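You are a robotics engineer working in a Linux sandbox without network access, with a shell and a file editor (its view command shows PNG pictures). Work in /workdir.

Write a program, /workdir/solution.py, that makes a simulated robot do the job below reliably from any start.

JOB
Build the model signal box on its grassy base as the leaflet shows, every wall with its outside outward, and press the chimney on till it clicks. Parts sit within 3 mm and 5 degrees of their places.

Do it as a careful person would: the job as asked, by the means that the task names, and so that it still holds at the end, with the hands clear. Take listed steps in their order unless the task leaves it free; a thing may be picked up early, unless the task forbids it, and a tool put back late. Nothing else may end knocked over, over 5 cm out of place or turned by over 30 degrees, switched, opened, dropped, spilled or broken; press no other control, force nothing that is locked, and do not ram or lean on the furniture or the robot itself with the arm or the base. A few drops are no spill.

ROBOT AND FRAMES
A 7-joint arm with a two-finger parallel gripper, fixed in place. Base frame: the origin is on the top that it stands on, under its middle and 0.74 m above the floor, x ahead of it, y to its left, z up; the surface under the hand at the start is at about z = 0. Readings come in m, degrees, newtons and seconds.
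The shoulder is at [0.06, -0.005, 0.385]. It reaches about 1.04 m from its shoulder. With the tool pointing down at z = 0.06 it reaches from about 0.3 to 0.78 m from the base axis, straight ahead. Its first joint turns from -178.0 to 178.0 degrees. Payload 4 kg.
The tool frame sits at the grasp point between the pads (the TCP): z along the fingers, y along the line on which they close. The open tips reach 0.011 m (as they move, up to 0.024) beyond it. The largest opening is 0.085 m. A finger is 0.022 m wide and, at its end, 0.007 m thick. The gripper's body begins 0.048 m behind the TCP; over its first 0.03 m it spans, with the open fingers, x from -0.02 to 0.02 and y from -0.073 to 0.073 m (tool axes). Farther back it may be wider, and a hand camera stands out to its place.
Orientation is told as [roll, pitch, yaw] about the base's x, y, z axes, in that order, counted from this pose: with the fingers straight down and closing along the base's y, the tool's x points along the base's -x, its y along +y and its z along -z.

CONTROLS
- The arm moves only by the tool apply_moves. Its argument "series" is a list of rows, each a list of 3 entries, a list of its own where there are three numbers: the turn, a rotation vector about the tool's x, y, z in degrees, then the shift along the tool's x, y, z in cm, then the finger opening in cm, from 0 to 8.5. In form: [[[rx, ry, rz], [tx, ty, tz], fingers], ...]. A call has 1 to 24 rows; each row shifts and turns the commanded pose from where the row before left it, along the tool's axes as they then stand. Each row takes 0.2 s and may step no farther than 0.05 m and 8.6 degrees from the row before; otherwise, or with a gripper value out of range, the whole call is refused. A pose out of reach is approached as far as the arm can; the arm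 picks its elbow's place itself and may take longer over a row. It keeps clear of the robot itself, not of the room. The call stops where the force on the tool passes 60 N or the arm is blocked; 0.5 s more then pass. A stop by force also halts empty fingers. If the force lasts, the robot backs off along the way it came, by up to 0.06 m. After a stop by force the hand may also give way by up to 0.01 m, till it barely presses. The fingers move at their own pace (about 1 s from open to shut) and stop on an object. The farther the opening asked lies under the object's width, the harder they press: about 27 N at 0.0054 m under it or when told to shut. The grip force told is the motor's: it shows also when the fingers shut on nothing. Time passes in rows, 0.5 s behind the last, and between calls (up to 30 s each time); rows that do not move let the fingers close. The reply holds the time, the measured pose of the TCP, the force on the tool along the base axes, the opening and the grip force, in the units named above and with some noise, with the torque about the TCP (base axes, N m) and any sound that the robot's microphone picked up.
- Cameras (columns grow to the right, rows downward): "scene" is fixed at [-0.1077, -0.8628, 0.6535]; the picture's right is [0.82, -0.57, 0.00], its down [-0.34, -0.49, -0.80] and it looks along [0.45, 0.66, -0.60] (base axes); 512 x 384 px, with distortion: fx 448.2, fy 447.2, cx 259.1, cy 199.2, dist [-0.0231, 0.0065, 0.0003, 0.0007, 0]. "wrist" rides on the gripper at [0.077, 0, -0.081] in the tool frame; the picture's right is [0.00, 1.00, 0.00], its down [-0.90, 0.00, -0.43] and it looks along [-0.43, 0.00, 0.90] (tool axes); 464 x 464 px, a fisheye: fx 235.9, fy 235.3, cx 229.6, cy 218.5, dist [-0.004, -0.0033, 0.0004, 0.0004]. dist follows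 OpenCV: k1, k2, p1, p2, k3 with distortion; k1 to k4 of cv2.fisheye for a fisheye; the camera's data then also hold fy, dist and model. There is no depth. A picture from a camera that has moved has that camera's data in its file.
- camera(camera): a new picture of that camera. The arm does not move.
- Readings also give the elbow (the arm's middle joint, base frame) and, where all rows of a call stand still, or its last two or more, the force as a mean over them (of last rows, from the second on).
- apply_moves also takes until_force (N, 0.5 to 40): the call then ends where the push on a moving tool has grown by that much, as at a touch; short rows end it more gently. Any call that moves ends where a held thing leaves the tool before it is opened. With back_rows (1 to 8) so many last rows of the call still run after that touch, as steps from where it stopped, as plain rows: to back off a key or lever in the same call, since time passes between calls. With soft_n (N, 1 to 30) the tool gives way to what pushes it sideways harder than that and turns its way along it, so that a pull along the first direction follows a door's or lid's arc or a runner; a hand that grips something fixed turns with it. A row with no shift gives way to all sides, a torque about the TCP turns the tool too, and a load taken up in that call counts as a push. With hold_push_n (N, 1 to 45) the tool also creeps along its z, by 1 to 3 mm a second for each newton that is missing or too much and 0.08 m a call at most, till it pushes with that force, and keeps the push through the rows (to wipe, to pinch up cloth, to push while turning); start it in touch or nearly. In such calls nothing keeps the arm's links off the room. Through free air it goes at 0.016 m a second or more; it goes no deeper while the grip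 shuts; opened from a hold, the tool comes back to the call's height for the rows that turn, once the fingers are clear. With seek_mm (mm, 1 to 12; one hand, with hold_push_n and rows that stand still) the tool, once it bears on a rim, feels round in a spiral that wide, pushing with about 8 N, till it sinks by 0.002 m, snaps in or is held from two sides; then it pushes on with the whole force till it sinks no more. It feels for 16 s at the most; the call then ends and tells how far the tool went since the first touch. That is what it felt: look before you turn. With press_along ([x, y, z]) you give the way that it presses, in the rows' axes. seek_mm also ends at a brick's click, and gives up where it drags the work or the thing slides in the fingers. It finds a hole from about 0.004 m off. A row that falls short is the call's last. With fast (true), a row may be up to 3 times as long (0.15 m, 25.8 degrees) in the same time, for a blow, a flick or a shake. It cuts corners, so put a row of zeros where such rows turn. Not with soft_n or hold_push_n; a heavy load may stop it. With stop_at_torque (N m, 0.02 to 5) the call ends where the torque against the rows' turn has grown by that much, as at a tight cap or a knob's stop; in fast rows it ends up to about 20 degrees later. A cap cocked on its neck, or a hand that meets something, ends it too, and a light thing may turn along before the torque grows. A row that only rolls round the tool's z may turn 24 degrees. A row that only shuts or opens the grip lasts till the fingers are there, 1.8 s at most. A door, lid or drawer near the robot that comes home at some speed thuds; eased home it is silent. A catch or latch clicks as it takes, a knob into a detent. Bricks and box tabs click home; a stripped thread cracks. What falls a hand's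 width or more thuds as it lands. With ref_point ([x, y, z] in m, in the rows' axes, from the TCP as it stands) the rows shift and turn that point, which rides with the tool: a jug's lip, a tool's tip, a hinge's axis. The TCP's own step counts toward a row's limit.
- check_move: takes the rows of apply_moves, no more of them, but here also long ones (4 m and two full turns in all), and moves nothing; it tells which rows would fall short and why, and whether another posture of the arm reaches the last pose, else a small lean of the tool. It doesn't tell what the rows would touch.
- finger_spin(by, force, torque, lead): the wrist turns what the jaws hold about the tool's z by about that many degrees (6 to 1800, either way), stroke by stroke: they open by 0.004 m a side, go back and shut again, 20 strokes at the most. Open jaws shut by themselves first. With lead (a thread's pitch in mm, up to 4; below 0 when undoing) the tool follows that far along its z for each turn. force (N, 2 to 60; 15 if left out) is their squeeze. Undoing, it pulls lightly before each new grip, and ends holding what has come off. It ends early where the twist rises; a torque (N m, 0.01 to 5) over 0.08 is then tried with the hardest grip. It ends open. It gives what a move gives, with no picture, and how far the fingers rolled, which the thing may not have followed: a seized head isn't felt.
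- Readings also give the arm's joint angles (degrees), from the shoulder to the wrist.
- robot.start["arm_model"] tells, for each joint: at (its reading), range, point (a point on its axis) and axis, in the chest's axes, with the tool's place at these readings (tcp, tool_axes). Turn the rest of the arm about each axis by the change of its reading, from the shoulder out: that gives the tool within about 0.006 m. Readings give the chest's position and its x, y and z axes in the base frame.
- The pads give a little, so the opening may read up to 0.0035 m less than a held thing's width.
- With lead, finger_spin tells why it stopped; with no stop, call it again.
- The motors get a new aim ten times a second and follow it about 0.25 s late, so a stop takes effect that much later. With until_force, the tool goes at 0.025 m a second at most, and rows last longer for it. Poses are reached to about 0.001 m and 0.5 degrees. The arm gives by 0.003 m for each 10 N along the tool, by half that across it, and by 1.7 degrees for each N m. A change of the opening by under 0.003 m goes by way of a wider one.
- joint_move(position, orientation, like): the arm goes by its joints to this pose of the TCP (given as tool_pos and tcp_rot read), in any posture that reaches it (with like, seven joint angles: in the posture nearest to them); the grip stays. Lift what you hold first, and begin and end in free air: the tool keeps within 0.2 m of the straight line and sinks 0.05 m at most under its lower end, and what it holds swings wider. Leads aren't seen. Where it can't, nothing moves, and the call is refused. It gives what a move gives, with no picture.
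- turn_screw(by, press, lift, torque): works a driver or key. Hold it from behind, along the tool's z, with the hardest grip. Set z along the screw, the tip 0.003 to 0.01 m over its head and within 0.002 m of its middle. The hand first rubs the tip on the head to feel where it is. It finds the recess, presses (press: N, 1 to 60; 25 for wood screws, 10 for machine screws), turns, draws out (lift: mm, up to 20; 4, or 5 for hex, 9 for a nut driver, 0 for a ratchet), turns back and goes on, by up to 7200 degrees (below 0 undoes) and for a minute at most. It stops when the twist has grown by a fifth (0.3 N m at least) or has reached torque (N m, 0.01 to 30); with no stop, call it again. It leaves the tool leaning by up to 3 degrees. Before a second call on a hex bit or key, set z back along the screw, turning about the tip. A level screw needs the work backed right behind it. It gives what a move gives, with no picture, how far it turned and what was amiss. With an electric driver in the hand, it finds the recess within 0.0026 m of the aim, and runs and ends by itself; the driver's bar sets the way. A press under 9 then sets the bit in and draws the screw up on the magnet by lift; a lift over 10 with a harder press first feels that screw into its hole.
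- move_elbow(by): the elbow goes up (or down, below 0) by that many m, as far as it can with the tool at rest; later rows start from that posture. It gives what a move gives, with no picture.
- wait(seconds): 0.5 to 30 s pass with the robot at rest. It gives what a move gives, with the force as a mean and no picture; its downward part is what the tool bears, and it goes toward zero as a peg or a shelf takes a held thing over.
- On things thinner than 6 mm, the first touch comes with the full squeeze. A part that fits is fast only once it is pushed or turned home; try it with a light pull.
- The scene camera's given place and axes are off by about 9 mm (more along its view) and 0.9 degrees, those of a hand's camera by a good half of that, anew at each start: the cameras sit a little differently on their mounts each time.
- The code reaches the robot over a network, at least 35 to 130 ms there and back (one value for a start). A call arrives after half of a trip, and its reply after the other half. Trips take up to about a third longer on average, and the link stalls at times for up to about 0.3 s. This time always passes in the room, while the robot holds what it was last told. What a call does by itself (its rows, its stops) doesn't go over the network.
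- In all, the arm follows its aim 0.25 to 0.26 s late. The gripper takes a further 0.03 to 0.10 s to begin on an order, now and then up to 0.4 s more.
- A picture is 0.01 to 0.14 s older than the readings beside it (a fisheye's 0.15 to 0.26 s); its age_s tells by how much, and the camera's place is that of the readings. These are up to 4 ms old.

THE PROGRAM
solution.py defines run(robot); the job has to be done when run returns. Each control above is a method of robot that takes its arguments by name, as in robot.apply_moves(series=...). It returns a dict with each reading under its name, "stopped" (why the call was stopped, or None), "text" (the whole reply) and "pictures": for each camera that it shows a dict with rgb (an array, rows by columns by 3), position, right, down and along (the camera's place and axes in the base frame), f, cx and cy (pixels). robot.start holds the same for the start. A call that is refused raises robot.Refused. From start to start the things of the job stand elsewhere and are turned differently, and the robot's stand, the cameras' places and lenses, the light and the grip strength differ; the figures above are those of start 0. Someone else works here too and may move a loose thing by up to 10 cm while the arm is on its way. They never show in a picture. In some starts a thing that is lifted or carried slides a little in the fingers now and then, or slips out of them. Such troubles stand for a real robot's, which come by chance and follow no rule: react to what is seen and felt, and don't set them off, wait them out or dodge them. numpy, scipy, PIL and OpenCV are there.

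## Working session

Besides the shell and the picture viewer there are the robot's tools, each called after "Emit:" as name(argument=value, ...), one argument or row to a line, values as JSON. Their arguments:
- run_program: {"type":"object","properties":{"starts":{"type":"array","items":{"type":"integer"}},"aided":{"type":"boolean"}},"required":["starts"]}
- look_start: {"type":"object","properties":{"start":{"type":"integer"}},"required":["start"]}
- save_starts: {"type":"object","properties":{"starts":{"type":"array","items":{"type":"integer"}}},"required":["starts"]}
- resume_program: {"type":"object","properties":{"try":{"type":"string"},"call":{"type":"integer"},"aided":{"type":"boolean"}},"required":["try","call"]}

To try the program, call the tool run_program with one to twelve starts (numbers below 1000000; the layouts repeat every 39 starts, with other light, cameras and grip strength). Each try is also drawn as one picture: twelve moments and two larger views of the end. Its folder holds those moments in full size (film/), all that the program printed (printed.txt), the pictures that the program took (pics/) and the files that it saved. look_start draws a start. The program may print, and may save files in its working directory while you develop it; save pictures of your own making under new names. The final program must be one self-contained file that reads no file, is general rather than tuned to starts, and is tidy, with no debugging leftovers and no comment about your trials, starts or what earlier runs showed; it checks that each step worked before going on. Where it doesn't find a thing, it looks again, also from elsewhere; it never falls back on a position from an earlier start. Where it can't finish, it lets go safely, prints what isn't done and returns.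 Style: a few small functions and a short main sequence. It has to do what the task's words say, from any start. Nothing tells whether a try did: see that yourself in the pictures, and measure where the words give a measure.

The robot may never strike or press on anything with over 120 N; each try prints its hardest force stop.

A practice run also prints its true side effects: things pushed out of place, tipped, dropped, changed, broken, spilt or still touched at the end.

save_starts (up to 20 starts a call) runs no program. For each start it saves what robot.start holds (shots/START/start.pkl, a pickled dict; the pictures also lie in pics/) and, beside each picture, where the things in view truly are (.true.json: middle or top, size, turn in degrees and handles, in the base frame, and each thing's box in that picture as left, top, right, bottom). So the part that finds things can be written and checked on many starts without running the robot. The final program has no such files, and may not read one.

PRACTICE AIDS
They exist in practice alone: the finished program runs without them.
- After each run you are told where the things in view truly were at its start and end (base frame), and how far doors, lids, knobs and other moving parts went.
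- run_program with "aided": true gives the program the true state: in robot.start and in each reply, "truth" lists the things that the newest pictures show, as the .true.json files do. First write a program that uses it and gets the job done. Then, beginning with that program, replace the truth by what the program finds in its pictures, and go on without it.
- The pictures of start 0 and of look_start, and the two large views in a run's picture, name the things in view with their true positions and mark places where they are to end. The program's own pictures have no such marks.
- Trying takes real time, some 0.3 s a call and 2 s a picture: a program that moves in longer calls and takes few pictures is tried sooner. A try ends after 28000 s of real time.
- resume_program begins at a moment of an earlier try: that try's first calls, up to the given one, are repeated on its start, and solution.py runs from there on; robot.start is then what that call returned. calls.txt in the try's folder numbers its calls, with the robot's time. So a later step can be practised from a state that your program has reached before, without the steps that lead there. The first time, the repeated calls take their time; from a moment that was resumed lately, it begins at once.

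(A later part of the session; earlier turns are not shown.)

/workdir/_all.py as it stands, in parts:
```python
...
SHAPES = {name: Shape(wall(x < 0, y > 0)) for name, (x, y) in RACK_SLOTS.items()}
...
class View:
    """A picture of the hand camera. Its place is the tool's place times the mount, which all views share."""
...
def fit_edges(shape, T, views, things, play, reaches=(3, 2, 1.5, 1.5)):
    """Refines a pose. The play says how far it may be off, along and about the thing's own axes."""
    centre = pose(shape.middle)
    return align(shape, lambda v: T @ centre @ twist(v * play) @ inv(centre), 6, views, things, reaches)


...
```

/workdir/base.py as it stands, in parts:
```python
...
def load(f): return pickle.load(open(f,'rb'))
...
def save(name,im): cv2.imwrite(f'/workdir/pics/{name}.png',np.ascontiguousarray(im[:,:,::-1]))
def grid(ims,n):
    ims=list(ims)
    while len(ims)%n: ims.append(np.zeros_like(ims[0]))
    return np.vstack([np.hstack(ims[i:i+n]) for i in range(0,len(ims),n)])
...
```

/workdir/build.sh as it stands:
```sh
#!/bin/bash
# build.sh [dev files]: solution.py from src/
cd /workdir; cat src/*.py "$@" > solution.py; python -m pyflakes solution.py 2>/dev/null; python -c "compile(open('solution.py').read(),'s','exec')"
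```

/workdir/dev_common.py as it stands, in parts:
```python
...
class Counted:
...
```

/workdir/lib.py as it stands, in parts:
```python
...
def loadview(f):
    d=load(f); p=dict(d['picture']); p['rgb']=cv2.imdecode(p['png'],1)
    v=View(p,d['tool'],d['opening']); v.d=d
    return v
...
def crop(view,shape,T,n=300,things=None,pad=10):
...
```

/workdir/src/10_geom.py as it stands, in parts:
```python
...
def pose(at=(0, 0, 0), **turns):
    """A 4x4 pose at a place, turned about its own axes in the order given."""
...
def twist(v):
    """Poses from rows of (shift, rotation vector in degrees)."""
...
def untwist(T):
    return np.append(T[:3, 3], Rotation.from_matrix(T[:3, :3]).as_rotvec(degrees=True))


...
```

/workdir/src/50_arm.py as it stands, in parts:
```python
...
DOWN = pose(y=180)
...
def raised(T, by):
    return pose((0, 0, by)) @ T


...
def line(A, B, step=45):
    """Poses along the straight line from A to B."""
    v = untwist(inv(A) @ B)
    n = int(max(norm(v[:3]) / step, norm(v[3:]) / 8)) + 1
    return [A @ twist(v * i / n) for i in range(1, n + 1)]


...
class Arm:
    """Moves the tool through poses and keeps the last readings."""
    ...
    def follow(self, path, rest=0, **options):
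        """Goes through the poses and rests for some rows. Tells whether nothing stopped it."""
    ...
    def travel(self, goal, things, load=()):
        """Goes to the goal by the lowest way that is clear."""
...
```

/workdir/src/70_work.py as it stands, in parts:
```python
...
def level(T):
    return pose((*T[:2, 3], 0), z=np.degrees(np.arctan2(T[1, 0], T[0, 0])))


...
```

```bash
cd /workdir && cat dev_common.py dev2.py dev3.py lib.py; cat runs/009_start0/printed.txt
```

```text
import pickle, time, traceback
np.set_printoptions(suppress=True,linewidth=250,precision=2)
CALLS=[0]; LAST={}
def log(*a):
    print(f'[{CALLS[0]} v{LAST.get("view")}]',*[round(float(x),2) if isinstance(x,(float,np.floating)) else x for x in a],flush=True)
class Counted:
    def __init__(self,robot): self._r=robot
    def __getattr__(self,k):
        a=getattr(self._r,k)
        if k in('start','Refused'): return a
        def f(**kw):
            CALLS[0]+=1; r=a(**kw)
            with open('replies.txt','a') as o: o.write(f'{CALLS[0]} {k} '+str({q:(v if q!='series' else (len(v),np.round(np.sum([x[1] for x in v],0)*10,2).tolist(),v[-1][2])) for q,v in kw.items()})+' -> '+str(r.get('text')).replace('\n',' | ')[:700]+'\n')
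            return r
        return f
_count=itertools.count()
def look(self):
    r=self.robot.camera(camera='wrist'); p=r['pictures']['wrist']
    v=View(p,self.tool,round(max(self.width,0))); v.number=LAST['view']=next(_count)
    q={k:x for k,x in p.items() if k!='rgb'}; q['png']=cv2.imencode('.png',p['rgb'])[1]
    pickle.dump(dict(picture=q,tool=self.tool,opening=v.opening,mount=View.mount,truth=r.get('truth'),joints=self.reply['joint angles'],time=self.reply['time'],world=dict(LAST['bench'].world),built=list(LAST['bench'].built)),open(f'v{v.number:03d}.pkl','wb'))
    return v
Arm.look=look
def keep(view,things):
    names={id(S):k for k,S in SHAPES.items()}
    pickle.dump({names[id(S)]:T for S,T in things},open(f'w{view.number:03d}.pkl','wb'))
def checkpoint(bench):
    pickle.dump(dict(world=bench.world,built=bench.built,mount=View.mount,aim=bench.arm.aim,opening=bench.arm.opening,calls=CALLS[0]),open(f'c{len(bench.built):02d}.pkl','wb'))
    log('=== checkpoint',len(bench.built),'time',bench.arm.reply['time'],'cpu',round(time.process_time()))
RESUME=None
def run(robot):
    robot=Counted(robot)
    if RESUME:
        c=pickle.load(open(RESUME,'rb')); bench=Bench.__new__(Bench); arm=bench.arm=Arm.__new__(Arm); arm.robot=robot; arm.note(robot.apply_moves(series=[[[0,0,0],[0,0,0],c['opening']/10]]))
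        arm.aim,arm.opening,View.mount,bench.world,bench.built=c['aim'],c['opening'],c['mount'],c['world'],c['built']; CALLS[0]+=c['calls']; LAST['bench']=bench
    else:
        LAST['bench']=bench=Bench(robot); survey(bench)
    try:
        for name in PLACES:
            while name not in bench.built:
                checkpoint(bench); log('##',name)
                put(bench,name,*pick(bench,name))
    except Exception: traceback.print_exc(); log(bench.arm.reply['text'])
def run(robot):
    robot=Counted(robot); arm=Arm(robot)
    for T0 in (pose((330,-150,110),z=-86)@DOWN, pose((450,-200,110),z=100)@DOWN):
        arm.travel(T0,[]); print('start',untwist(inv(T0)@arm.tool),arm.reply['joint angles'])
        for k,st in ((0,.25),(1,.25),(3,.1),(4,.1),(5,.1)):
            o=[]
            for i in [1,2,3,4,5,6,5,4,3,2,1,0]:
                v=np.zeros(6); v[k]=st*i; T=T0@twist(v); arm.follow([T]); o.append(untwist(inv(T0)@arm.tool))
                if k in(0,3): print(i,o[-1],arm.reply['joint angles'])
            print('axis',k,np.array(o)[:,k])
        for d in ((8,0,0),(-8,0,0),(0,8,0),(0,-8,0),(0,0,-8),(0,0,-8),(0,0,8)):
            arm.follow([T0@pose(d)]*2+[T0],rest=1); a=untwist(inv(T0)@arm.tool); arm.note(robot.wait(seconds=2)); print('from',d,a,untwist(inv(T0)@arm.tool))
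import os; os.environ['OMP_NUM_THREADS']='1'; os.environ['OPENBLAS_NUM_THREADS']='1'
import glob,pickle,time,sys,json,re
exec(compile(''.join(open(f).read() for f in sorted(glob.glob('/workdir/src/*.py'))),'/workdir/_all.py','exec'))
open('/workdir/_all.py','w').write(''.join(open(f).read() for f in sorted(glob.glob('/workdir/src/*.py'))))
from base import load,save,grid,cat,bright,rot_of,camR,start,truth
np.set_printoptions(suppress=True,linewidth=200,precision=2)
cv2.setNumThreads(1)
def wire(view,things,im=None,z=2,col=(0,255,255)):
    im=bright(cv2.resize(view.rgb,None,fx=z,fy=z,interpolation=cv2.INTER_CUBIC)) if im is None else im
    for S,T in things:
        eye=moved(inv(T),view.camera[None,:3,3])[0]; P,tan,f,g=S.edges; up=S.planes[:,:3]@eye+S.planes[:,3]>0
        keep=(up[f]!=up[g])|(up[f]&((S.planes[f,:3]*S.planes[g,:3]).sum(1)<0.88)); P=P[keep]
        if not len(P): continue
        P=P[S.cast(eye,unit(P-eye))[0]>norm(P-eye,axis=1)-0.3]
        for u in (view.project(moved(T,P))+.5)*z-.5:
            if np.abs(u).max()<5000: cv2.circle(im,tuple(np.round(u).astype(int)),0 if z<3 else 1,col,-1)
    return im
def loadview(f):
    d=load(f); p=dict(d['picture']); p['rgb']=cv2.imdecode(p['png'],1)
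    v=View(p,d['tool'],d['opening']); v.d=d
    return v
TRUE_NAMES={'grassy kit base':'base','windowed long brick wall':'windowed wall','plain long brick wall':'plain long wall','plain short brick wall':'plain short wall','cabin floor':'floor','round stove':'stove','slate roof':'roof','brick staircase':'staircase','brick chimney':'chimney','signal box leaflet':'leaflet'}
def true_world(things):
    w={}
    for t in things:
        n=TRUE_NAMES.get(t['name'],t['name'])
        if n not in SHAPES: continue
        w[n]=pose(np.array(t['centre'])*1000,z=t['yaw'])@pose(-SHAPES[n].middle)
    return w
def crop(view,shape,T,n=300,things=None,pad=10):
    uv=view.project(moved(T,shape.corners)); lo,hi=uv.min(0)-pad,uv.max(0)+pad; z=n/(hi-lo).max(); mid=(lo+hi)/2
    A=np.array([[z,0,n/2-z*mid[0]],[0,z,n/2-z*mid[1]]]); im=bright(cv2.warpAffine(view.rgb,A,(n,n),flags=cv2.INTER_CUBIC))
    for S,T in things if things is not None else [(shape,T)]:
        eye=moved(inv(T),view.camera[None,:3,3])[0]; P,tan,f,g=S.edges; up=S.planes[:,:3]@eye+S.planes[:,3]>0
        keep=(up[f]!=up[g])|(up[f]&((S.planes[f,:3]*S.planes[g,:3]).sum(1)<0.88)); P=P[keep]
        if not len(P): continue
        P=P[S.cast(eye,unit(P-eye))[0]>norm(P-eye,axis=1)-0.3]
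        for u in view.project(moved(T,P))@A[:,:2].T+A[:,2]:
            if np.abs(u).max()<5000: cv2.circle(im,tuple(np.round(u).astype(int)),1 if z>4 else 0,(0,255,255),-1)
    return im
[20 v9] calibration 0.72 [ 70.39   0.53 -76.51 -19.73 -20.2   88.31]
[20 v9] found floor 3.36 0.76 [ 252.03 -370.12   12.31   -0.1     0.24  -89.98]
[20 v9] found roof 3.38 0.74 [ 393.23 -374.97    5.7     0.84   -0.27  -89.91]
[20 v9] found board 3.36 0.78 [ 300.28 -415.05   -0.      0.      0.    -89.96]
[20 v9] found staircase 2.36 0.79 [  72.56 -441.38    1.57   -0.14   -1.94   43.01]
[20 v9] found locking frame 1.48 0.81 [ 367.35 -539.83    5.87   -0.59    0.13  -64.65]
[20 v9] found lever frame 2.43 0.51 [ 463.98 -544.12   -1.51    2.08   -8.27   89.65]
[20 v9] found chimney 1.88 0.72 [  84.25 -330.95    0.1     0.61    0.78 -118.18]
[20 v9] found stove 2.38 0.67 [ 282.04 -557.     -1.78    6.77    6.97 -134.69]
[20 v9] === checkpoint 0 time 34.4 cpu 50
[20 v9] ## staircase
[22 v10] first look staircase 2.71 0.7 [-1.2   0.45  0.51 -0.3   0.8  -0.12]
[22 v10] plan 0 [ 19.     0.    52.44   0.   180.     0.  ] (np.int64(22), np.int64(34), np.int64(34)) [-87.83 428.02 -20.84 130.71  -0.2   -1.44] [-13.29 255.56  -5.06 287.36  -0.    -0.  ]
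[24 v11] second look staircase 2.7 0.69 [-0.04  0.5  -0.21  0.84 -0.05  0.55]
[34 v11] gripped 22.0 [-0.09 -0.1   0.16  0.21  0.26  0.04]
[38 v12] host base 3.36 0.7 [ 0.15  0.72  0.13  0.01 -0.03 -0.04]
[38 v12] held 0.58 [-0.21  0.18 -0.04 -0.02 -0.03  0.07]
[43 v12] above [ 0.1  -0.36 -0.2   0.01 -0.26 -0.4 ]
[44 v12] down [-0.39 -0.23  2.2   0.01 -0.26 -0.4 ] [0.0, 0.3, 1.0] [-0.03, -0.05, 0.0] stopped in row 7: the force on the tool changed by as much as was asked; the commanded pose now lies on the row's line, as far along as the tool got
[49 v12] above [ 0.64 -0.05 -0.4  -0.09 -0.26  0.1 ]
[50 v12] down [ 0.12 -0.28  2.   -0.09 -0.26  0.  ] [-0.1, 0.4, -0.1] [-0.02, 0.01, -0.01] stopped in row 6: the force on the tool changed by as much as was asked; the commanded pose now lies on the row's line, as far along as the tool got
[55 v12] above [-1.03  0.25  0.4   0.21  0.04 -0.  ]
[56 v12] down [-0.93  0.44  2.3   0.31  0.04 -0.  ] [1.0, 0.5, 0.7] [-0.03, -0.01, 0.01] stopped in row 8: the force on the tool changed by as much as was asked; the commanded pose now lies on the row's line, as far along as the tool got
[61 v12] above [ 0.16  0.88  0.1  -0.09  0.34  0.  ]
[62 v12] down [-0.18  0.21  2.4  -0.19  0.34  0.  ] [-0.6, 0.9, 1.5] [0.0, 0.04, -0.02] stopped in row 7: the force on the tool changed by as much as was asked; the commanded pose now lies on the row's line, as far along as the tool got
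[67 v12] above [-0.47 -0.08  0.17  0.21 -0.06 -0.  ]
[68 v12] down [-0.15  0.1   2.37  0.21 -0.06 -0.  ] [-0.3, -0.2, 1.4] [-0.04, -0.01, -0.03] stopped in row 7: the force on the tool changed by as much as was asked; the commanded pose now lies on the row's line, as far along as the tool got
Traceback (most recent call last):
  File "solution.py", line 1030, in run
    put(bench,name,*pick(bench,name))
    ~~~^^^^^^^^^^^^^^^^^^^^^^^^^^^^^^
  File "solution.py", line 974, in put
    raise Trouble('it does not go in')
<run_path>.Trouble: it does not go in
[68 v12] time: 129.1
tool_pos: [0.3092, -0.0585, 0.0727]
tcp_rot: [0.2, 0.2, -85.9]
ft_force: [-0.3, -0.2, 1.4]
torque: [-0.04, -0.01, -0.03]
gripper_width: 0.022
gripper_force: 26.5
joint angles: [-34.2, 47.0, -27.9, 142.0, 105.3, 20.5, 2.2]
elbow: [0.3136, -0.175, 0.6757]
joints allow a turn about the tool's z of: [180.0, -240.0]
chest position: [-0.0001, -0.0001, 0.3848]
chest axes: [[1.0, 0.0, 0.0], [0.0, 1.0, 0.0], [0.0, 0.0, 1.0]]
stopped in row 7: the force on the tool changed by as much as was asked; the commanded pose now lies on the row's line, as far along as the tool got
```

View /workdir/start0/pics/000_scene.png

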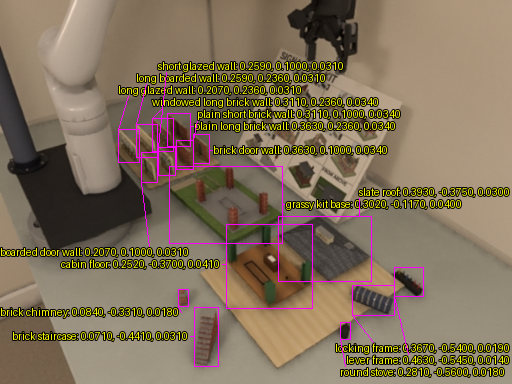

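```bash
cd /workdir && ls runs runs/009_start0 && cat runs/009_start0/replies.txt | cut -c1-330 | sed -n 20,36p
```

```text
runs:
002_start1
004_start0
005_start0
006_start0
007_start0
008_start17
008_start18
008_start25
008_start31
009_start0
010_start0

runs/009_start0:
c00.pkl
calls.txt
film
film.png
pics
printed.txt
replies.txt
solution.py
v000.pkl
v001.pkl
v002.pkl
v003.pkl
v004.pkl
v005.pkl
v006.pkl
v007.pkl
v008.pkl
v009.pkl
v010.pkl
v011.pkl
v012.pkl
w012.pkl
20 camera {'camera': 'wrist'} -> taken
21 apply_moves {'series': (9, [294.45, -53.05, -55.16], 8.5)} -> time: 66.9 | tool_pos: [0.0911, -0.4347, 0.1023] | tcp_rot: [0.0, 0.1, 19.9] | ft_force: [0.3, -0.2, -0.4] | mean force: [-0.47, -0.46, 0.01] | torque: [0.0, -0.02, 0.0] | gripper_width: 0.0851 | gripper_force: 0.0 | joint angles: [-78.9, 43.6, 10.4, 109.2, -15.0, 
22 camera {'camera': 'wrist'} -> taken
23 apply_moves {'series': (5, [5.76, 10.04, 2.68], np.float64(3.4))} -> time: 70.0 | tool_pos: [0.0822, -0.429, 0.0991] | tcp_rot: [-1.2, -0.9, 42.7] | ft_force: [0.9, -1.0, -0.2] | mean force: [-0.04, -0.24, -0.01] | torque: [0.01, 0.02, -0.03] | gripper_width: 0.0343 | gripper_force: 0.0 | joint angles: [-86.3, 43.3, 2.9, 110.
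24 camera {'camera': 'wrist'} -> taken
25 apply_moves {'series': (2, [-1.05, -0.61, 19.57], np.float64(3.4))} -> time: 71.4 | tool_pos: [0.0843, -0.428, 0.079] | tcp_rot: [-0.4, -1.2, 43.4] | ft_force: [-0.5, -0.3, 0.4] | torque: [0.02, 0.02, 0.0] | gripper_width: 0.0343 | gripper_force: 0.1 | joint angles: [-85.7, 46.2, 3.0, 109.9, -8.0, 24.6, -41.5] | elbow: [0.078
26 apply_moves {'series': (2, [0.85, -0.28, -0.58], np.float64(3.4))} -> time: 72.4 | tool_pos: [0.0841, -0.4289, 0.08] | tcp_rot: [0.0, -0.6, 43.4] | ft_force: [0.0, -0.7, -0.5] | torque: [0.0, -0.02, 0.02] | gripper_width: 0.0343 | gripper_force: 0.3 | joint angles: [-84.7, 46.1, 3.8, 109.9, -7.7, 24.6, -42.1] | elbow: [0.0825
27 apply_moves {'series': (2, [0.1, 0.23, 0.44], np.float64(3.4))} -> time: 73.5 | tool_pos: [0.0838, -0.4289, 0.0799] | tcp_rot: [-0.4, -1.2, 43.4] | ft_force: [-0.2, -0.1, 0.6] | torque: [0.01, 0.02, -0.02] | gripper_width: 0.0343 | gripper_force: 0.0 | joint angles: [-85.8, 46.1, 3.0, 109.8, -8.0, 24.8, -41.4] | elbow: [0.078
28 apply_moves {'series': (8, [0.32, 0.05, 25.34], np.float64(3.4)), 'until_force': 5} -> time: 75.7 | tool_pos: [0.0834, -0.4285, 0.0541] | tcp_rot: [-0.4, -1.2, 43.4] | ft_force: [0.3, -0.4, -0.1] | torque: [0.02, 0.0, -0.01] | gripper_width: 0.0343 | gripper_force: 0.0 | joint angles: [-86.2, 49.5, 2.5, 109.7, -8.5, 21.5, -40
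29 apply_moves {'series': (2, [-0.14, -0.67, -0.46], np.float64(3.4))} -> time: 76.7 | tool_pos: [0.084, -0.4292, 0.0556] | tcp_rot: [0.0, -0.6, 43.9] | ft_force: [0.6, -0.2, 0.5] | torque: [-0.01, 0.02, -0.03] | gripper_width: 0.0343 | gripper_force: 0.1 | joint angles: [-85.0, 49.4, 3.3, 109.8, -8.2, 21.5, -41.3] | elbow: [0.0
30 apply_moves {'series': (2, [-0.18, 0.26, 1.04], np.float64(3.4))} -> time: 77.8 | tool_pos: [0.0845, -0.428, 0.0541] | tcp_rot: [-0.5, -0.7, 43.4] | ft_force: [-0.3, 0.0, 0.1] | torque: [-0.01, -0.02, 0.03] | gripper_width: 0.0343 | gripper_force: 0.1 | joint angles: [-85.6, 49.4, 2.8, 110.2, -8.6, 20.7, -41.1] | elbow: [0.07
31 apply_moves {'series': (2, [0.99, -0.28, -0.48], np.float64(3.4))} -> time: 78.8 | tool_pos: [0.0838, -0.4295, 0.0545] | tcp_rot: [-0.4, -1.2, 43.4] | ft_force: [0.3, -0.4, 0.4] | torque: [0.03, 0.01, 0.0] | gripper_width: 0.0343 | gripper_force: 0.1 | joint angles: [-86.1, 49.5, 2.6, 109.5, -8.6, 21.7, -40.8] | elbow: [0.078
32 apply_moves {'series': (2, [-0.54, 0.33, -0.05], np.float64(3.4))} -> time: 79.8 | tool_pos: [0.0839, -0.4286, 0.0549] | tcp_rot: [0.1, -1.1, 43.4] | ft_force: [-0.3, 0.5, 0.9] | torque: [-0.02, 0.01, -0.01] | gripper_width: 0.0343 | gripper_force: 0.0 | joint angles: [-85.4, 49.5, 3.1, 109.4, -8.4, 22.0, -41.3] | elbow: [0.0
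33 apply_moves {'series': (2, [0.16, -0.25, 0.33], np.float64(3.4))} -> time: 80.9 | tool_pos: [0.0843, -0.429, 0.0546] | tcp_rot: [-0.4, -1.2, 43.4] | ft_force: [0.1, 0.5, 0.9] | torque: [0.03, -0.03, -0.02] | gripper_width: 0.0343 | gripper_force: 0.1 | joint angles: [-86.0, 49.5, 2.6, 109.7, -8.6, 21.5, -40.8] | elbow: [0.078
34 apply_moves {'series': (1, [-0.0, 0.0, 0.0], 0.0)} -> time: 82.1 | tool_pos: [0.0841, -0.4289, 0.0544] | tcp_rot: [-0.5, -0.7, 43.4] | ft_force: [0.2, 0.6, -0.3] | mean force: [0.21, -0.1, -0.14] | torque: [0.0, -0.03, 0.01] | gripper_width: 0.022 | gripper_force: 26.7 | joint angles: [-85.6, 49.4, 2.8, 110.1, -8.6, 20.8, -41
35 apply_moves {'series': (5, [-0.6, -0.36, -39.99], 0.0)} -> time: 83.7 | tool_pos: [0.0841, -0.4276, 0.0941] | tcp_rot: [-0.5, -0.7, 43.5] | ft_force: [0.4, -0.4, 0.1] | torque: [0.0, 0.02, -0.02] | gripper_width: 0.022 | gripper_force: 26.8 | joint angles: [-85.9, 44.0, 2.5, 110.4, -6.1, 25.8, -43.4] | elbow: [0.0765, -0.2921
36 apply_moves {'series': (24, [-92.13, -315.03, -61.25], 0.0)} -> time: 89.5 | tool_pos: [0.3161, -0.144, 0.1604] | tcp_rot: [-0.1, 0.6, -135.6] | ft_force: [0.3, -0.1, -0.3] | torque: [0.03, -0.02, 0.03] | gripper_width: 0.022 | gripper_force: 27.3 | joint angles: [-58.8, 31.9, -38.3, 132.6, 42.8, 27.9, 30.2] | elbow: [0.1703,
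```

```bash
cd /workdir && python - <<'E'
import re
for l in open('runs/010_start0/replies.txt').readlines()[:66]:
    m=re.match(r"(\d+) (\w+) (.*?) -> .*tool_pos: (\[.*?\]) \| tcp_rot: (\[.*?\]).*joint angles: (\[.*?\])",l)
    if m: print(m[1],m[3][11:45],m[4],m[5],m[6])
E
```

```text
1 (24, [-23.34, 73.12, 161.89], 8.5) [0.3802, -0.1663, 0.172] [0.1, -0.1, -160.6] [-37.1, 29.8, -12.9, 120.6, 12.8, 30.8, 34.2]
2 (11, [-16.24, -46.37, 60.71], 8.5) [0.3302, -0.1501, 0.1116] [0.0, 0.1, -86.2] [-44.7, 37.6, -20.7, 132.0, 45.7, 17.4, 77.5]
3 (1, [0.25, 0.0, 0.0], 8.5)} [0.3302, -0.1501, 0.1117] [0.0, 0.1, -86.2] [-44.7, 37.6, -20.7, 132.0, 45.6, 17.4, 77.5]
4 (1, [0.25, -0.0, 0.0], 8.5)} [0.33, -0.1494, 0.1114] [0.0, 0.1, -86.2] [-44.5, 37.5, -20.5, 132.1, 45.7, 17.2, 77.3]
5 (1, [0.25, 0.0, 0.0], 8.5)} [0.3299, -0.1493, 0.1112] [0.0, 0.1, -86.2] [-44.5, 37.6, -20.5, 132.1, 45.7, 17.2, 77.3]
6 (1, [0.25, 0.0, 0.0], 8.5)} [0.33, -0.1493, 0.1113] [0.0, 0.1, -86.2] [-44.5, 37.5, -20.5, 132.1, 45.7, 17.2, 77.3]
7 (1, [0.25, 0.0, 0.0], 8.5)} [0.3299, -0.1493, 0.1113] [0.0, 0.1, -86.2] [-44.5, 37.6, -20.5, 132.1, 45.7, 17.2, 77.3]
8 (1, [0.25, -0.0, 0.0], 8.5)} [0.3305, -0.1482, 0.1113] [0.0, 0.1, -86.3] [-44.3, 37.6, -20.5, 132.0, 45.7, 17.2, 77.1]
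9 (1, [-0.25, 0.0, 0.0], 8.5)} [0.3305, -0.1481, 0.1113] [0.0, 0.1, -86.2] [-44.3, 37.6, -20.5, 132.0, 45.7, 17.2, 77.2]
10 (1, [-0.25, -0.0, 0.0], 8.5)} [0.3305, -0.1482, 0.1113] [0.0, 0.1, -86.2] [-44.3, 37.6, -20.5, 132.0, 45.7, 17.2, 77.2]
11 (1, [-0.25, 0.0, 0.0], 8.5)} [0.3299, -0.1493, 0.1114] [0.0, 0.1, -86.2] [-44.5, 37.6, -20.5, 132.1, 45.7, 17.2, 77.3]
12 (1, [-0.25, 0.0, 0.0], 8.5)} [0.3299, -0.1493, 0.1114] [0.0, 0.1, -86.2] [-44.5, 37.6, -20.5, 132.1, 45.7, 17.2, 77.3]
13 (1, [-0.25, 0.0, 0.0], 8.5)} [0.3299, -0.1493, 0.1114] [0.0, 0.1, -86.2] [-44.5, 37.6, -20.5, 132.1, 45.7, 17.2, 77.3]
14 (1, [-0.25, -0.0, 0.0], 8.5)} [0.3299, -0.1493, 0.1114] [0.0, 0.1, -86.2] [-44.5, 37.6, -20.5, 132.1, 45.7, 17.2, 77.3]
15 (1, [0.0, 0.25, 0.0], 8.5)} [0.3299, -0.1493, 0.1114] [0.0, 0.1, -86.2] [-44.5, 37.6, -20.5, 132.1, 45.7, 17.2, 77.3]
16 (1, [0.0, 0.25, 0.0], 8.5)} [0.3309, -0.1496, 0.1113] [0.0, 0.1, -86.2] [-44.6, 37.6, -20.7, 131.9, 45.6, 17.4, 77.4]
17 (1, [0.0, 0.25, 0.0], 8.5)} [0.3306, -0.1496, 0.1112] [0.0, 0.1, -86.2] [-44.6, 37.6, -20.7, 131.9, 45.6, 17.4, 77.4]
18 (1, [-0.0, 0.25, 0.0], 8.5)} [0.3307, -0.1497, 0.1113] [0.0, 0.1, -86.2] [-44.6, 37.6, -20.7, 131.9, 45.6, 17.4, 77.4]
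19 (1, [0.0, 0.25, 0.0], 8.5)} [0.3307, -0.1496, 0.1113] [0.0, 0.1, -86.2] [-44.6, 37.6, -20.7, 131.9, 45.6, 17.4, 77.4]
20 (1, [-0.0, 0.25, 0.0], 8.5)} [0.3307, -0.1496, 0.1113] [0.0, 0.1, -86.2] [-44.6, 37.6, -20.7, 131.9, 45.6, 17.4, 77.4]
21 (1, [0.0, -0.25, 0.0], 8.5)} [0.3307, -0.1497, 0.1113] [0.0, 0.1, -86.2] [-44.6, 37.6, -20.7, 131.9, 45.6, 17.4, 77.4]
22 (1, [-0.0, -0.25, 0.0], 8.5)} [0.3307, -0.1496, 0.1112] [0.0, 0.1, -86.2] [-44.6, 37.6, -20.7, 131.9, 45.6, 17.4, 77.4]
23 (1, [0.0, -0.25, 0.0], 8.5)} [0.3307, -0.1497, 0.1113] [0.0, 0.1, -86.2] [-44.6, 37.6, -20.7, 131.9, 45.6, 17.4, 77.4]
24 (1, [0.0, -0.25, 0.0], 8.5)} [0.3307, -0.1496, 0.1113] [0.0, 0.1, -86.2] [-44.6, 37.6, -20.7, 131.9, 45.6, 17.4, 77.4]
25 (1, [0.0, -0.25, 0.0], 8.5)} [0.3307, -0.1496, 0.1113] [0.0, 0.1, -86.2] [-44.6, 37.6, -20.7, 131.9, 45.6, 17.4, 77.4]
26 (1, [0.0, -0.25, 0.0], 8.5)} [0.3307, -0.1496, 0.1113] [0.0, 0.1, -86.2] [-44.6, 37.6, -20.7, 131.9, 45.6, 17.4, 77.4]
27 (1, [0.0, 0.0, 0.0], 8.5)} [0.3307, -0.1496, 0.1113] [0.0, 0.1, -86.2] [-44.6, 37.6, -20.7, 131.9, 45.6, 17.4, 77.4]
28 (1, [0.0, 0.0, 0.0], 8.5)} [0.3307, -0.1497, 0.1113] [0.0, 0.1, -86.2] [-44.6, 37.6, -20.7, 131.9, 45.6, 17.4, 77.4]
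29 (1, [0.0, 0.0, 0.0], 8.5)} [0.3292, -0.1501, 0.1114] [0.0, 0.1, -86.2] [-44.7, 37.6, -20.5, 132.1, 45.8, 17.2, 77.4]
30 (1, [0.0, 0.0, 0.0], 8.5)} [0.3294, -0.15, 0.1114] [0.0, 0.1, -86.2] [-44.6, 37.6, -20.5, 132.1, 45.8, 17.2, 77.4]
31 (1, [0.0, 0.0, 0.0], 8.5)} [0.3297, -0.1497, 0.1115] [-0.7, 0.0, -86.2] [-44.4, 37.8, -21.0, 131.5, 45.2, 18.5, 77.5]
32 (1, [0.0, 0.0, 0.0], 8.5)} [0.3297, -0.1497, 0.1115] [-0.7, 0.0, -86.2] [-44.4, 37.8, -21.0, 131.5, 45.2, 18.5, 77.5]
33 (1, [0.0, 0.0, -0.0], 8.5)} [0.3297, -0.1497, 0.1115] [-0.7, 0.0, -86.2] [-44.4, 37.8, -21.0, 131.5, 45.2, 18.5, 77.5]
34 (1, [0.0, 0.0, 0.0], 8.5)} [0.3298, -0.1497, 0.1113] [-0.7, 0.0, -86.2] [-44.4, 37.8, -21.0, 131.5, 45.2, 18.5, 77.5]
35 (1, [0.0, 0.0, 0.0], 8.5)} [0.3297, -0.1497, 0.1113] [-0.7, 0.0, -86.2] [-44.4, 37.8, -21.0, 131.5, 45.2, 18.5, 77.5]
36 (1, [0.0, 0.0, 0.0], 8.5)} [0.3296, -0.1497, 0.1113] [-0.3, -0.3, -86.3] [-43.7, 37.5, -20.0, 132.0, 45.9, 17.4, 76.7]
37 (1, [0.0, 0.0, 0.0], 8.5)} [0.3297, -0.1496, 0.1114] [0.0, 0.1, -86.2] [-44.6, 37.5, -20.6, 132.1, 45.8, 17.2, 77.4]
38 (1, [0.0, 0.0, 0.0], 8.5)} [0.3298, -0.1495, 0.1113] [0.0, 0.1, -86.2] [-44.6, 37.6, -20.6, 132.1, 45.7, 17.2, 77.3]
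39 (1, [0.0, 0.0, 0.0], 8.5)} [0.3298, -0.1496, 0.1114] [0.0, 0.1, -86.2] [-44.6, 37.5, -20.6, 132.1, 45.7, 17.2, 77.3]
40 (1, [0.0, 0.0, 0.0], 8.5)} [0.3298, -0.1496, 0.1114] [0.0, 0.1, -86.2] [-44.6, 37.6, -20.6, 132.1, 45.7, 17.2, 77.3]
41 (1, [0.0, 0.0, 0.0], 8.5)} [0.3298, -0.1496, 0.1114] [0.0, 0.1, -86.2] [-44.6, 37.6, -20.6, 132.1, 45.7, 17.2, 77.3]
42 (1, [0.0, 0.0, 0.0], 8.5)} [0.3298, -0.1496, 0.1114] [0.0, 0.1, -86.2] [-44.6, 37.6, -20.6, 132.1, 45.7, 17.2, 77.3]
43 (1, [-0.0, 0.0, 0.0], 8.5)} [0.3298, -0.1496, 0.1114] [0.0, 0.1, -86.2] [-44.6, 37.6, -20.6, 132.1, 45.7, 17.2, 77.3]
44 (1, [-0.0, 0.0, 0.0], 8.5)} [0.3301, -0.1494, 0.1114] [0.0, 0.6, -86.2] [-45.6, 37.8, -21.5, 131.8, 45.2, 17.8, 78.1]
45 (1, [0.0, 0.0, 0.0], 8.5)} [0.3301, -0.1494, 0.1116] [0.0, 0.5, -86.2] [-45.6, 37.8, -21.5, 131.8, 45.2, 17.8, 78.1]
46 (1, [-0.0, 0.0, 0.0], 8.5)} [0.3301, -0.1493, 0.1115] [0.0, 0.6, -86.2] [-45.6, 37.8, -21.5, 131.8, 45.2, 17.8, 78.1]
47 (1, [-0.0, 0.0, 0.0], 8.5)} [0.3301, -0.1493, 0.1115] [0.0, 0.6, -86.2] [-45.6, 37.8, -21.5, 131.8, 45.2, 17.8, 78.1]
48 (1, [0.0, 0.0, 0.0], 8.5)} [0.3301, -0.1493, 0.1115] [0.0, 0.6, -86.2] [-45.6, 37.8, -21.5, 131.8, 45.2, 17.8, 78.1]
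49 (1, [0.0, 0.0, 0.0], 8.5)} [0.3301, -0.1493, 0.1115] [0.1, 0.1, -86.1] [-44.5, 37.5, -20.5, 132.1, 45.9, 17.2, 77.3]
50 (1, [0.0, 0.0, 0.0], 8.5)} [0.3298, -0.1492, 0.1116] [0.1, 0.1, -86.2] [-44.6, 37.5, -20.6, 132.1, 45.8, 17.2, 77.3]
51 (1, [0.0, 0.0, 0.0], 8.5)} [0.3298, -0.1492, 0.1115] [0.1, 0.1, -86.2] [-44.6, 37.5, -20.6, 132.1, 45.8, 17.2, 77.3]
52 (1, [0.0, 0.0, 0.0], 8.5)} [0.3298, -0.1492, 0.1115] [0.1, 0.1, -86.2] [-44.6, 37.5, -20.6, 132.1, 45.8, 17.2, 77.3]
53 (1, [-0.0, -0.0, 0.0], 8.5)} [0.3298, -0.1492, 0.1115] [0.1, 0.1, -86.2] [-44.6, 37.5, -20.6, 132.1, 45.8, 17.2, 77.3]
54 (1, [0.0, -0.0, 0.0], 8.5)} [0.3298, -0.1492, 0.1115] [0.0, 0.1, -86.7] [-44.5, 37.5, -20.5, 132.1, 45.6, 17.2, 77.0]
55 (1, [0.0, 0.0, 0.0], 8.5)} [0.3298, -0.1492, 0.1115] [0.1, 0.1, -86.7] [-44.5, 37.5, -20.5, 132.1, 45.6, 17.2, 77.0]
56 (1, [-0.0, 0.0, 0.0], 8.5)} [0.3298, -0.1492, 0.1115] [0.1, 0.1, -86.7] [-44.5, 37.5, -20.5, 132.1, 45.6, 17.2, 77.0]
57 (1, [0.0, 0.0, 0.0], 8.5)} [0.3298, -0.1492, 0.1115] [0.1, 0.1, -86.7] [-44.5, 37.5, -20.5, 132.1, 45.6, 17.2, 77.0]
58 (1, [-0.0, 0.0, 0.0], 8.5)} [0.3298, -0.1492, 0.1115] [0.1, 0.1, -86.6] [-44.5, 37.5, -20.5, 132.1, 45.6, 17.2, 77.0]
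59 (1, [0.0, 0.0, 0.0], 8.5)} [0.3298, -0.1492, 0.1115] [0.1, 0.1, -86.7] [-44.5, 37.5, -20.5, 132.1, 45.6, 17.2, 77.0]
60 (1, [0.0, -0.0, 0.0], 8.5)} [0.3299, -0.1492, 0.1115] [0.1, 0.1, -86.1] [-44.6, 37.5, -20.6, 132.1, 45.8, 17.2, 77.3]
61 (1, [-0.0, -0.0, 0.0], 8.5)} [0.3298, -0.1492, 0.1115] [0.1, 0.1, -86.1] [-44.6, 37.5, -20.6, 132.1, 45.8, 17.2, 77.3]
62 (1, [0.0, 0.0, 0.0], 8.5)} [0.3298, -0.1492, 0.1115] [0.1, 0.1, -86.1] [-44.6, 37.5, -20.6, 132.1, 45.8, 17.2, 77.3]
63 (4, [-0.0, 0.0, 0.0], 8.5)} [0.3299, -0.1495, 0.1114] [0.1, 0.1, -86.1] [-44.7, 37.6, -20.7, 132.1, 45.8, 17.3, 77.4]
64  2} [0.3298, -0.1495, 0.1115] [0.1, 0.1, -86.1] [-44.7, 37.5, -20.6, 132.1, 45.8, 17.3, 77.4]
65 (4, [0.0, 0.0, 0.0], 8.5)} [0.3291, -0.1494, 0.112] [0.1, 0.1, -86.1] [-44.7, 37.4, -20.7, 132.2, 45.8, 17.3, 77.4]
66  2} [0.3292, -0.1495, 0.1119] [0.1, 0.1, -86.1] [-44.7, 37.5, -20.7, 132.1, 45.8, 17.3, 77.4]
```

```bash
cd /workdir && cat > dev3.py <<'E'
def run(robot):
    robot=Counted(robot); arm=Arm(robot); rnd=np.random.default_rng(0); out={}
    T0=pose((340,-150,130),z=-70)@DOWN
    arm.travel(T0,[])
    def go(T):
        arm.follow([T],rest=1); return (T,arm.tool,arm.reply['joint angles'])
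    out['t']=[go(pose(rnd.uniform(-2,2,3))@T0) for _ in range(110)]
    out['r']=[go(T0@twist([0,0,0,*rnd.uniform(-1,1,3)])) for _ in range(110)]
    out['d']=[go(raised(T0,10-.5*i)) for i in range(50)]
    pickle.dump(out,open('arm.pkl','wb'))
E
./build.sh dev_common.py dev3.py
```

```text
(no output)
```

Emit:
run_program(
  starts=[0],
)

```text
start 0: the program ran to its end; ended at 288 s after 272 calls; force stops 0; side effects: none; picture: runs/011_start0/film.png
truly, at the start (base frame, m): grassy kit base middle [0.302, -0.117, 0.04], turned -86.0 degrees; windowed long brick wall middle [0.311, 0.236, 0.034], turned -90.0 degrees; plain long brick wall middle [0.363, 0.236, 0.034], turned -90.0 degrees; plain short brick wall middle [0.311, 0.1, 0.034], turned -90.0 degrees; brick door wall middle [0.363, 0.1, 0.034], turned -90.0 degrees; long glazed wall middle [0.207, 0.236, 0.031], turned -90.0 degrees; long boarded wall middle [0.259, 0.236, 0.031], turned -90.0 degrees; boarded door wall middle [0.207, 0.1, 0.031], turned -90.0 degrees; short glazed wall middle [0.259, 0.1, 0.031], turned -90.0 degrees; locking frame middle [0.367, -0.54, 0.019], turned -65.0 degrees; cabin floor middle [0.252, -0.37, 0.041], turned -90.0 degrees; lever frame middle [0.463, -0.545, 0.014], turned 89.0 degrees; round stove middle [0.281, -0.56, 0.018], turned -138.0 degrees; slate roof middle [0.393, -0.375, 0.03], turned -90.0 degrees; brick staircase middle [0.071, -0.441, 0.031], turned 43.0 degrees; brick chimney middle [0.084, -0.331, 0.018], turned 61.0 degrees
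truly, at the end (base frame, m): grassy kit base middle [0.302, -0.117, 0.04], turned -86.0 degrees; windowed long brick wall middle [0.311, 0.236, 0.034], turned -90.0 degrees; plain long brick wall middle [0.363, 0.236, 0.034], turned -90.0 degrees; plain short brick wall middle [0.311, 0.1, 0.034], turned -90.0 degrees; brick door wall middle [0.363, 0.1, 0.034], turned -90.0 degrees; long glazed wall middle [0.207, 0.236, 0.031], turned -90.0 degrees; long boarded wall middle [0.259, 0.236, 0.031], turned -90.0 degrees; boarded door wall middle [0.207, 0.1, 0.031], turned -90.0 degrees; short glazed wall middle [0.259, 0.1, 0.031], turned -90.0 degrees; locking frame middle [0.367, -0.54, 0.019], turned -65.0 degrees; cabin floor middle [0.252, -0.37, 0.041], turned -90.0 degrees; lever frame middle [0.463, -0.545, 0.014], turned 89.0 degrees; round stove middle [0.281, -0.56, 0.018], turned -138.0 degrees; slate roof middle [0.393, -0.375, 0.03], turned -90.0 degrees; brick staircase middle [0.071, -0.441, 0.031], turned 43.0 degrees; brick chimney middle [0.084, -0.331, 0.018], turned 61.0 degrees
```

```bash
cd /workdir && cat > t.py <<'E'
from lib import *
o=pickle.load(open('runs/011_start0/arm.pkl','rb'))
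T0=pose((340,-150,130),z=-70)@DOWN
def sc(pts,rng,lines=None):
    im=np.full((320,320,3),255,np.uint8)
    for g in np.arange(-int(rng),int(rng)+1,1 if rng>1.6 else .5):
        u=int(160+g*150/rng); cv2.line(im,(u,0),(u,320),(225,225,225)); cv2.line(im,(0,u),(320,u),(225,225,225))
    for p in pts: cv2.circle(im,(int(160+p[0]*150/rng),int(160-p[1]*150/rng)),2,(200,0,0),-1)
    return im
A=np.array([a[:3,3]-T0[:3,3] for a,b,j in o['t']]); B=np.array([b[:3,3]-T0[:3,3] for a,b,j in o['t']])
E=B-A; print(E.mean(0),E.std(0))
R=np.array([untwist(inv(T0)@b)[3:] for a,b,j in o['t']]); print(R.mean(0),R.std(0))
a=np.array([untwist(inv(T0)@a)[3:] for a,b,j in o['r']]); b=np.array([untwist(inv(T0)@b)[3:] for a,b,j in o['r']]); print((b-a).mean(0),(b-a).std(0))
P=np.array([b[:3,3]-T0[:3,3] for a,b,j in o['r']]); print(P.mean(0),P.std(0))
for x,y,j in o['d']: print((y[:3,3]-x[:3,3]),end=' ')
ims=[sc(B[:,:2],3),sc(B[:,[0,2]]-(0,1.4),3),sc(E[:,:2],2),sc(b[:,:2],1.5),sc(b[:,[0,2]],1.5),sc(P[:,:2],2)]
cv2.imwrite('o1/a.png',np.vstack([np.hstack(ims[:3]),np.hstack(ims[3:])]))
E
python t.py
```

```text
[ 0.08 -0.2  -0.28] [0.3  0.32 0.33]
[ 0.1  -0.   -0.18] [0.   0.   0.04]
[-0.01 -0.05 -0.15] [0.13 0.14 0.15]
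[ 0.2  -0.08 -0.15] [0.27 0.34 0.24]
[-0.1 -0.8 -0.4] [-0.2 -0.7  0. ] [-0.3 -0.6 -0.7] [-0.3 -0.7 -0.1] [-0.3 -0.7  0.4] [ 0.  -0.5 -0.1] [-0.2 -0.6 -0.8] [-0.2 -0.7 -0.2] [ 0.  -0.6 -0.6] [ 0.  -0.7  0. ] [-0.1 -0.5 -0.6] [-0.1 -0.6  0. ] [ 0.4 -0.3  0. ] [ 0.3 -0.2 -0.8] [ 0.3 -0.3 -0.2] [ 0.4 -0.2 -0.8] [ 0.4 -0.3 -0.2] [ 0.4 -0.1 -1. ] [ 0.4 -0.2 -0.4] [ 0.4 -0.2  0.1] [ 0.3 -0.2 -0.4] [ 0.4 -0.3  0.2] [ 0.2 -0.1 -0.4] [ 0.2 -0.2  0.2] [ 0.4 -0.2 -0.1] [ 0.5 -0.3  0.5] [ 0.2 -0.1 -0.4] [ 0.3 -0.2  0.3] [ 0.2 -0.1 -0.5] [ 0.3 -0.2  0.1] [ 0.5 -0.1 -0.3] [ 0.6 -0.2  0.3] [ 0.5 -0.3 -0.6] [ 0.6 -0.4  0.1] [ 0.3 -0.2 -0.6] [ 0.4 -0.3  0.1] [ 0.2 -0.2 -0.6] [ 0.3 -0.3  0. ] [ 0.3 -0.3  0.5] [ 0.2 -0.1 -0.2] [ 0.3 -0.1  0.4] [ 0.2 -0.2  0. ] [ 0.3 -0.1 -0.5] [ 0.3 -0.2  0. ] [ 0.3 -0.3 -0.6] [ 0.3 -0.4  0. ] [ 0.3 -0.2 -0.8] [ 0.3 -0.3 -0.2] [ 0.3 -0.2 -0.7] [ 0.3 -0.3 -0.1] 
```

View /workdir/o1/a.png

```text
The path /workdir/o1/a.png does not exist. Please provide a valid path.
```

```bash
cd /workdir && ls -la o1 o2 | head; sed -i "s#o1/a.png#pics/a.png#" t.py && python t.py >/dev/null; grep -n "def save" -A6 base.py
```

```text
-rw-r--r-- 1 agent agent 546 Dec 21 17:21 o1
-rw-r--r-- 1 agent agent 908 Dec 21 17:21 o2
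42:def save(name,im): cv2.imwrite(f'/workdir/pics/{name}.png',np.ascontiguousarray(im[:,:,::-1]))
43-def grid(ims,n):
44-    ims=list(ims)
45-    while len(ims)%n: ims.append(np.zeros_like(ims[0]))
46-    return np.vstack([np.hstack(ims[i:i+n]) for i in range(0,len(ims),n)])
47-def cat(rows):
48-    rows=[np.hstack([np.pad(i,((0,max(j.shape[0] for j in r)-i.shape[0]),(0,0),(0,0))) for i in r]) for r in rows]
```

View /workdir/pics/a.png

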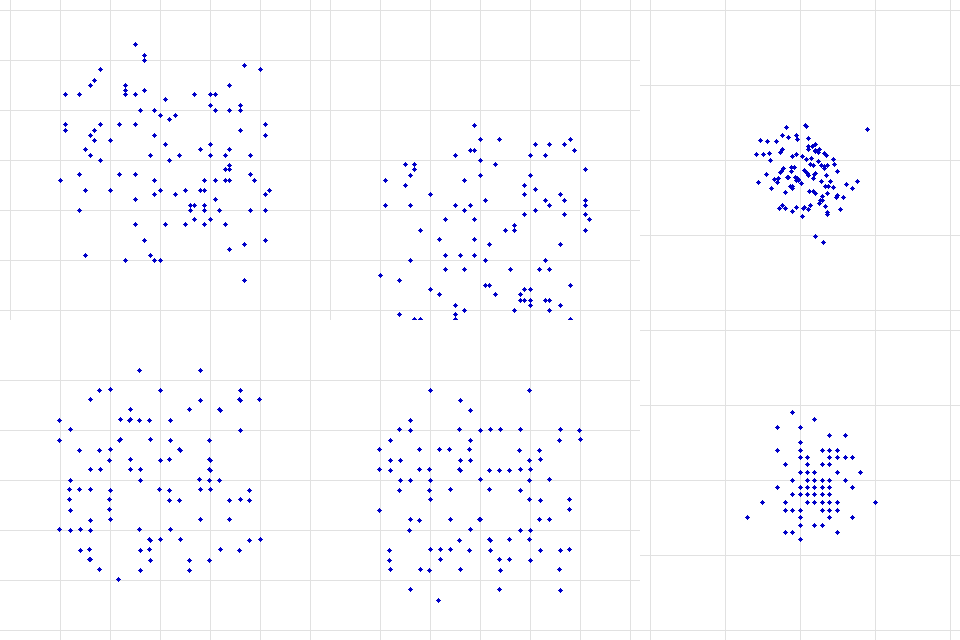

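```bash
cd /workdir && cat >> t.py <<'E'
print()
D=np.diff(B,axis=0); Dt=D@T0[:3,:3]; d=np.diff(b,axis=0); db=d@T0[:3,:3].T
fr=lambda x,s:(x+s/2)%s-s/2
for n,x,s in(('base',D,1),('tool',Dt,1),('rtool',d,.5),('rbase',db,.5)): print(n,fr(x,s).std(0)/s)
print(np.c_[np.diff(A,axis=0),D,E[1:]][:14]); print(np.c_[np.diff(a,axis=0),d,(b-a)[1:]][:14])
ims=[sc(D[:,:2],3),sc(D[:,[0,2]],3),sc(D[:,1:],3),sc(d[:,:2],1.5),sc(d[:,[0,2]],1.5),sc(d[:,1:],1.5)]
cv2.imwrite('pics/a.png',np.vstack([np.hstack(ims[:3]),np.hstack(ims[3:])]))
E
python t.py | tail -33
```

```text
[-0.1 -0.8 -0.4] [-0.2 -0.7  0. ] [-0.3 -0.6 -0.7] [-0.3 -0.7 -0.1] [-0.3 -0.7  0.4] [ 0.  -0.5 -0.1] [-0.2 -0.6 -0.8] [-0.2 -0.7 -0.2] [ 0.  -0.6 -0.6] [ 0.  -0.7  0. ] [-0.1 -0.5 -0.6] [-0.1 -0.6  0. ] [ 0.4 -0.3  0. ] [ 0.3 -0.2 -0.8] [ 0.3 -0.3 -0.2] [ 0.4 -0.2 -0.8] [ 0.4 -0.3 -0.2] [ 0.4 -0.1 -1. ] [ 0.4 -0.2 -0.4] [ 0.4 -0.2  0.1] [ 0.3 -0.2 -0.4] [ 0.4 -0.3  0.2] [ 0.2 -0.1 -0.4] [ 0.2 -0.2  0.2] [ 0.4 -0.2 -0.1] [ 0.5 -0.3  0.5] [ 0.2 -0.1 -0.4] [ 0.3 -0.2  0.3] [ 0.2 -0.1 -0.5] [ 0.3 -0.2  0.1] [ 0.5 -0.1 -0.3] [ 0.6 -0.2  0.3] [ 0.5 -0.3 -0.6] [ 0.6 -0.4  0.1] [ 0.3 -0.2 -0.6] [ 0.4 -0.3  0.1] [ 0.2 -0.2 -0.6] [ 0.3 -0.3  0. ] [ 0.3 -0.3  0.5] [ 0.2 -0.1 -0.2] [ 0.3 -0.1  0.4] [ 0.2 -0.2  0. ] [ 0.3 -0.1 -0.5] [ 0.3 -0.2  0. ] [ 0.3 -0.3 -0.6] [ 0.3 -0.4  0. ] [ 0.3 -0.2 -0.8] [ 0.3 -0.3 -0.2] [ 0.3 -0.2 -0.7] [ 0.3 -0.3 -0.1] 
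base [0.29 0.28 0.25]
tool [0.3  0.28 0.25]
rtool [0.28 0.29 0.16]
rbase [0.3  0.29 0.16]
[[-2.48  2.17  3.49 -2.4   1.9   3.    0.03  0.05 -0.65]
 [ 2.36 -0.34 -1.48  2.1  -0.5  -1.3  -0.23 -0.12 -0.47]
 [ 1.31  0.35 -2.16  1.2   0.2  -1.8  -0.34 -0.26 -0.11]
 [-0.31 -3.13  2.91  0.3  -3.4   2.7   0.27 -0.53 -0.32]
 [-2.73  3.32 -0.75 -3.1   3.9  -1.2  -0.1   0.05 -0.77]
 [ 0.5  -1.76 -2.05  0.9  -2.3  -1.4   0.3  -0.49 -0.11]
 [-0.7   0.99  2.48 -0.9   1.3   2.5   0.1  -0.18 -0.09]
 [ 1.96 -1.15  1.4   1.7  -1.2   0.8  -0.16 -0.23 -0.69]
 [ 1.46  1.21 -1.39  1.8   1.2  -1.    0.18 -0.24 -0.3 ]
 [-1.17 -1.19 -2.06 -1.   -1.3  -2.4   0.35 -0.36 -0.64]
 [ 0.13  0.55  0.7   0.1  -0.2   1.3   0.31 -1.1  -0.04]
 [-0.94  1.46  2.5  -1.5   2.4   1.8  -0.24 -0.16 -0.74]
 [-0.51 -1.27 -2.45  0.5  -1.4  -2.1   0.77 -0.29 -0.39]
 [ 0.95 -0.93  0.28 -0.1  -1.3   0.   -0.28 -0.65 -0.67]]
[[-1.84 -0.07  0.74 -1.8   0.1   0.59  0.05  0.17 -0.37]
 [ 1.53  0.79 -1.32  1.4   0.5  -1.   -0.08 -0.12 -0.04]
 [-0.46 -1.09  0.98 -0.6  -0.8   1.   -0.21  0.18 -0.03]
 [ 0.32  1.27 -0.2   0.6   1.2  -0.4   0.07  0.11 -0.22]
 [-1.29 -0.8  -0.07 -1.3  -0.9  -0.    0.05  0.01 -0.15]
 [ 0.64  1.49  0.7   0.6   1.6   0.51  0.01  0.12 -0.35]
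 [-0.48 -0.8  -0.46 -0.6  -0.8   0.   -0.11  0.12  0.11]
 [-0.03 -0.55  0.04  0.1  -0.7  -0.    0.03 -0.03  0.07]
 [ 1.53  0.06 -0.95  1.4   0.2  -0.9  -0.1   0.11  0.12]
 [-0.16  0.49  0.48  0.    0.    0.    0.06 -0.37 -0.35]
 [-1.13 -1.02 -0.92 -1.11 -0.79 -0.8   0.08 -0.14 -0.24]
 [ 0.65  0.24  1.92  0.31  0.4   1.9  -0.26  0.02 -0.25]
 [-0.94  0.52 -1.16 -0.7   0.5  -0.8  -0.02 -0.    0.11]
 [ 0.25  0.59  0.5   0.3   0.4  -0.1   0.04 -0.2  -0.49]]
```

```bash
cd /workdir && cat > t.py <<'E'
from lib import *
vs=[loadview(f'runs/009_start0/v{i:03d}.pkl') for i in (10,11,12)]
View.mount=vs[0].d['mount']; S=SHAPES['staircase']
T=pose((71,-441,0),z=43); 
w=vs[1].d['world']; T=level(w['staircase'])
T,e=fit_edges(S,T,vs[:2],[],np.array([2,2,0,0,0,2])); print(untwist(T),e)
T2,e=fit_edges(S,T,vs[:2],[],np.array([2,2,2,2,2,2])); print(untwist(T2),e)
ims=[crop(v,S,T,450,th) for v in vs[:2] for th in ([],None)]
save('a',grid(ims,2))
E
python t.py
```

```text
[  70.9  -441.46    0.      0.      0.     43.17] 0.678343949044586
[  70.92 -441.6     1.5     0.02   -0.69   43.37] 0.6981132075471698
```

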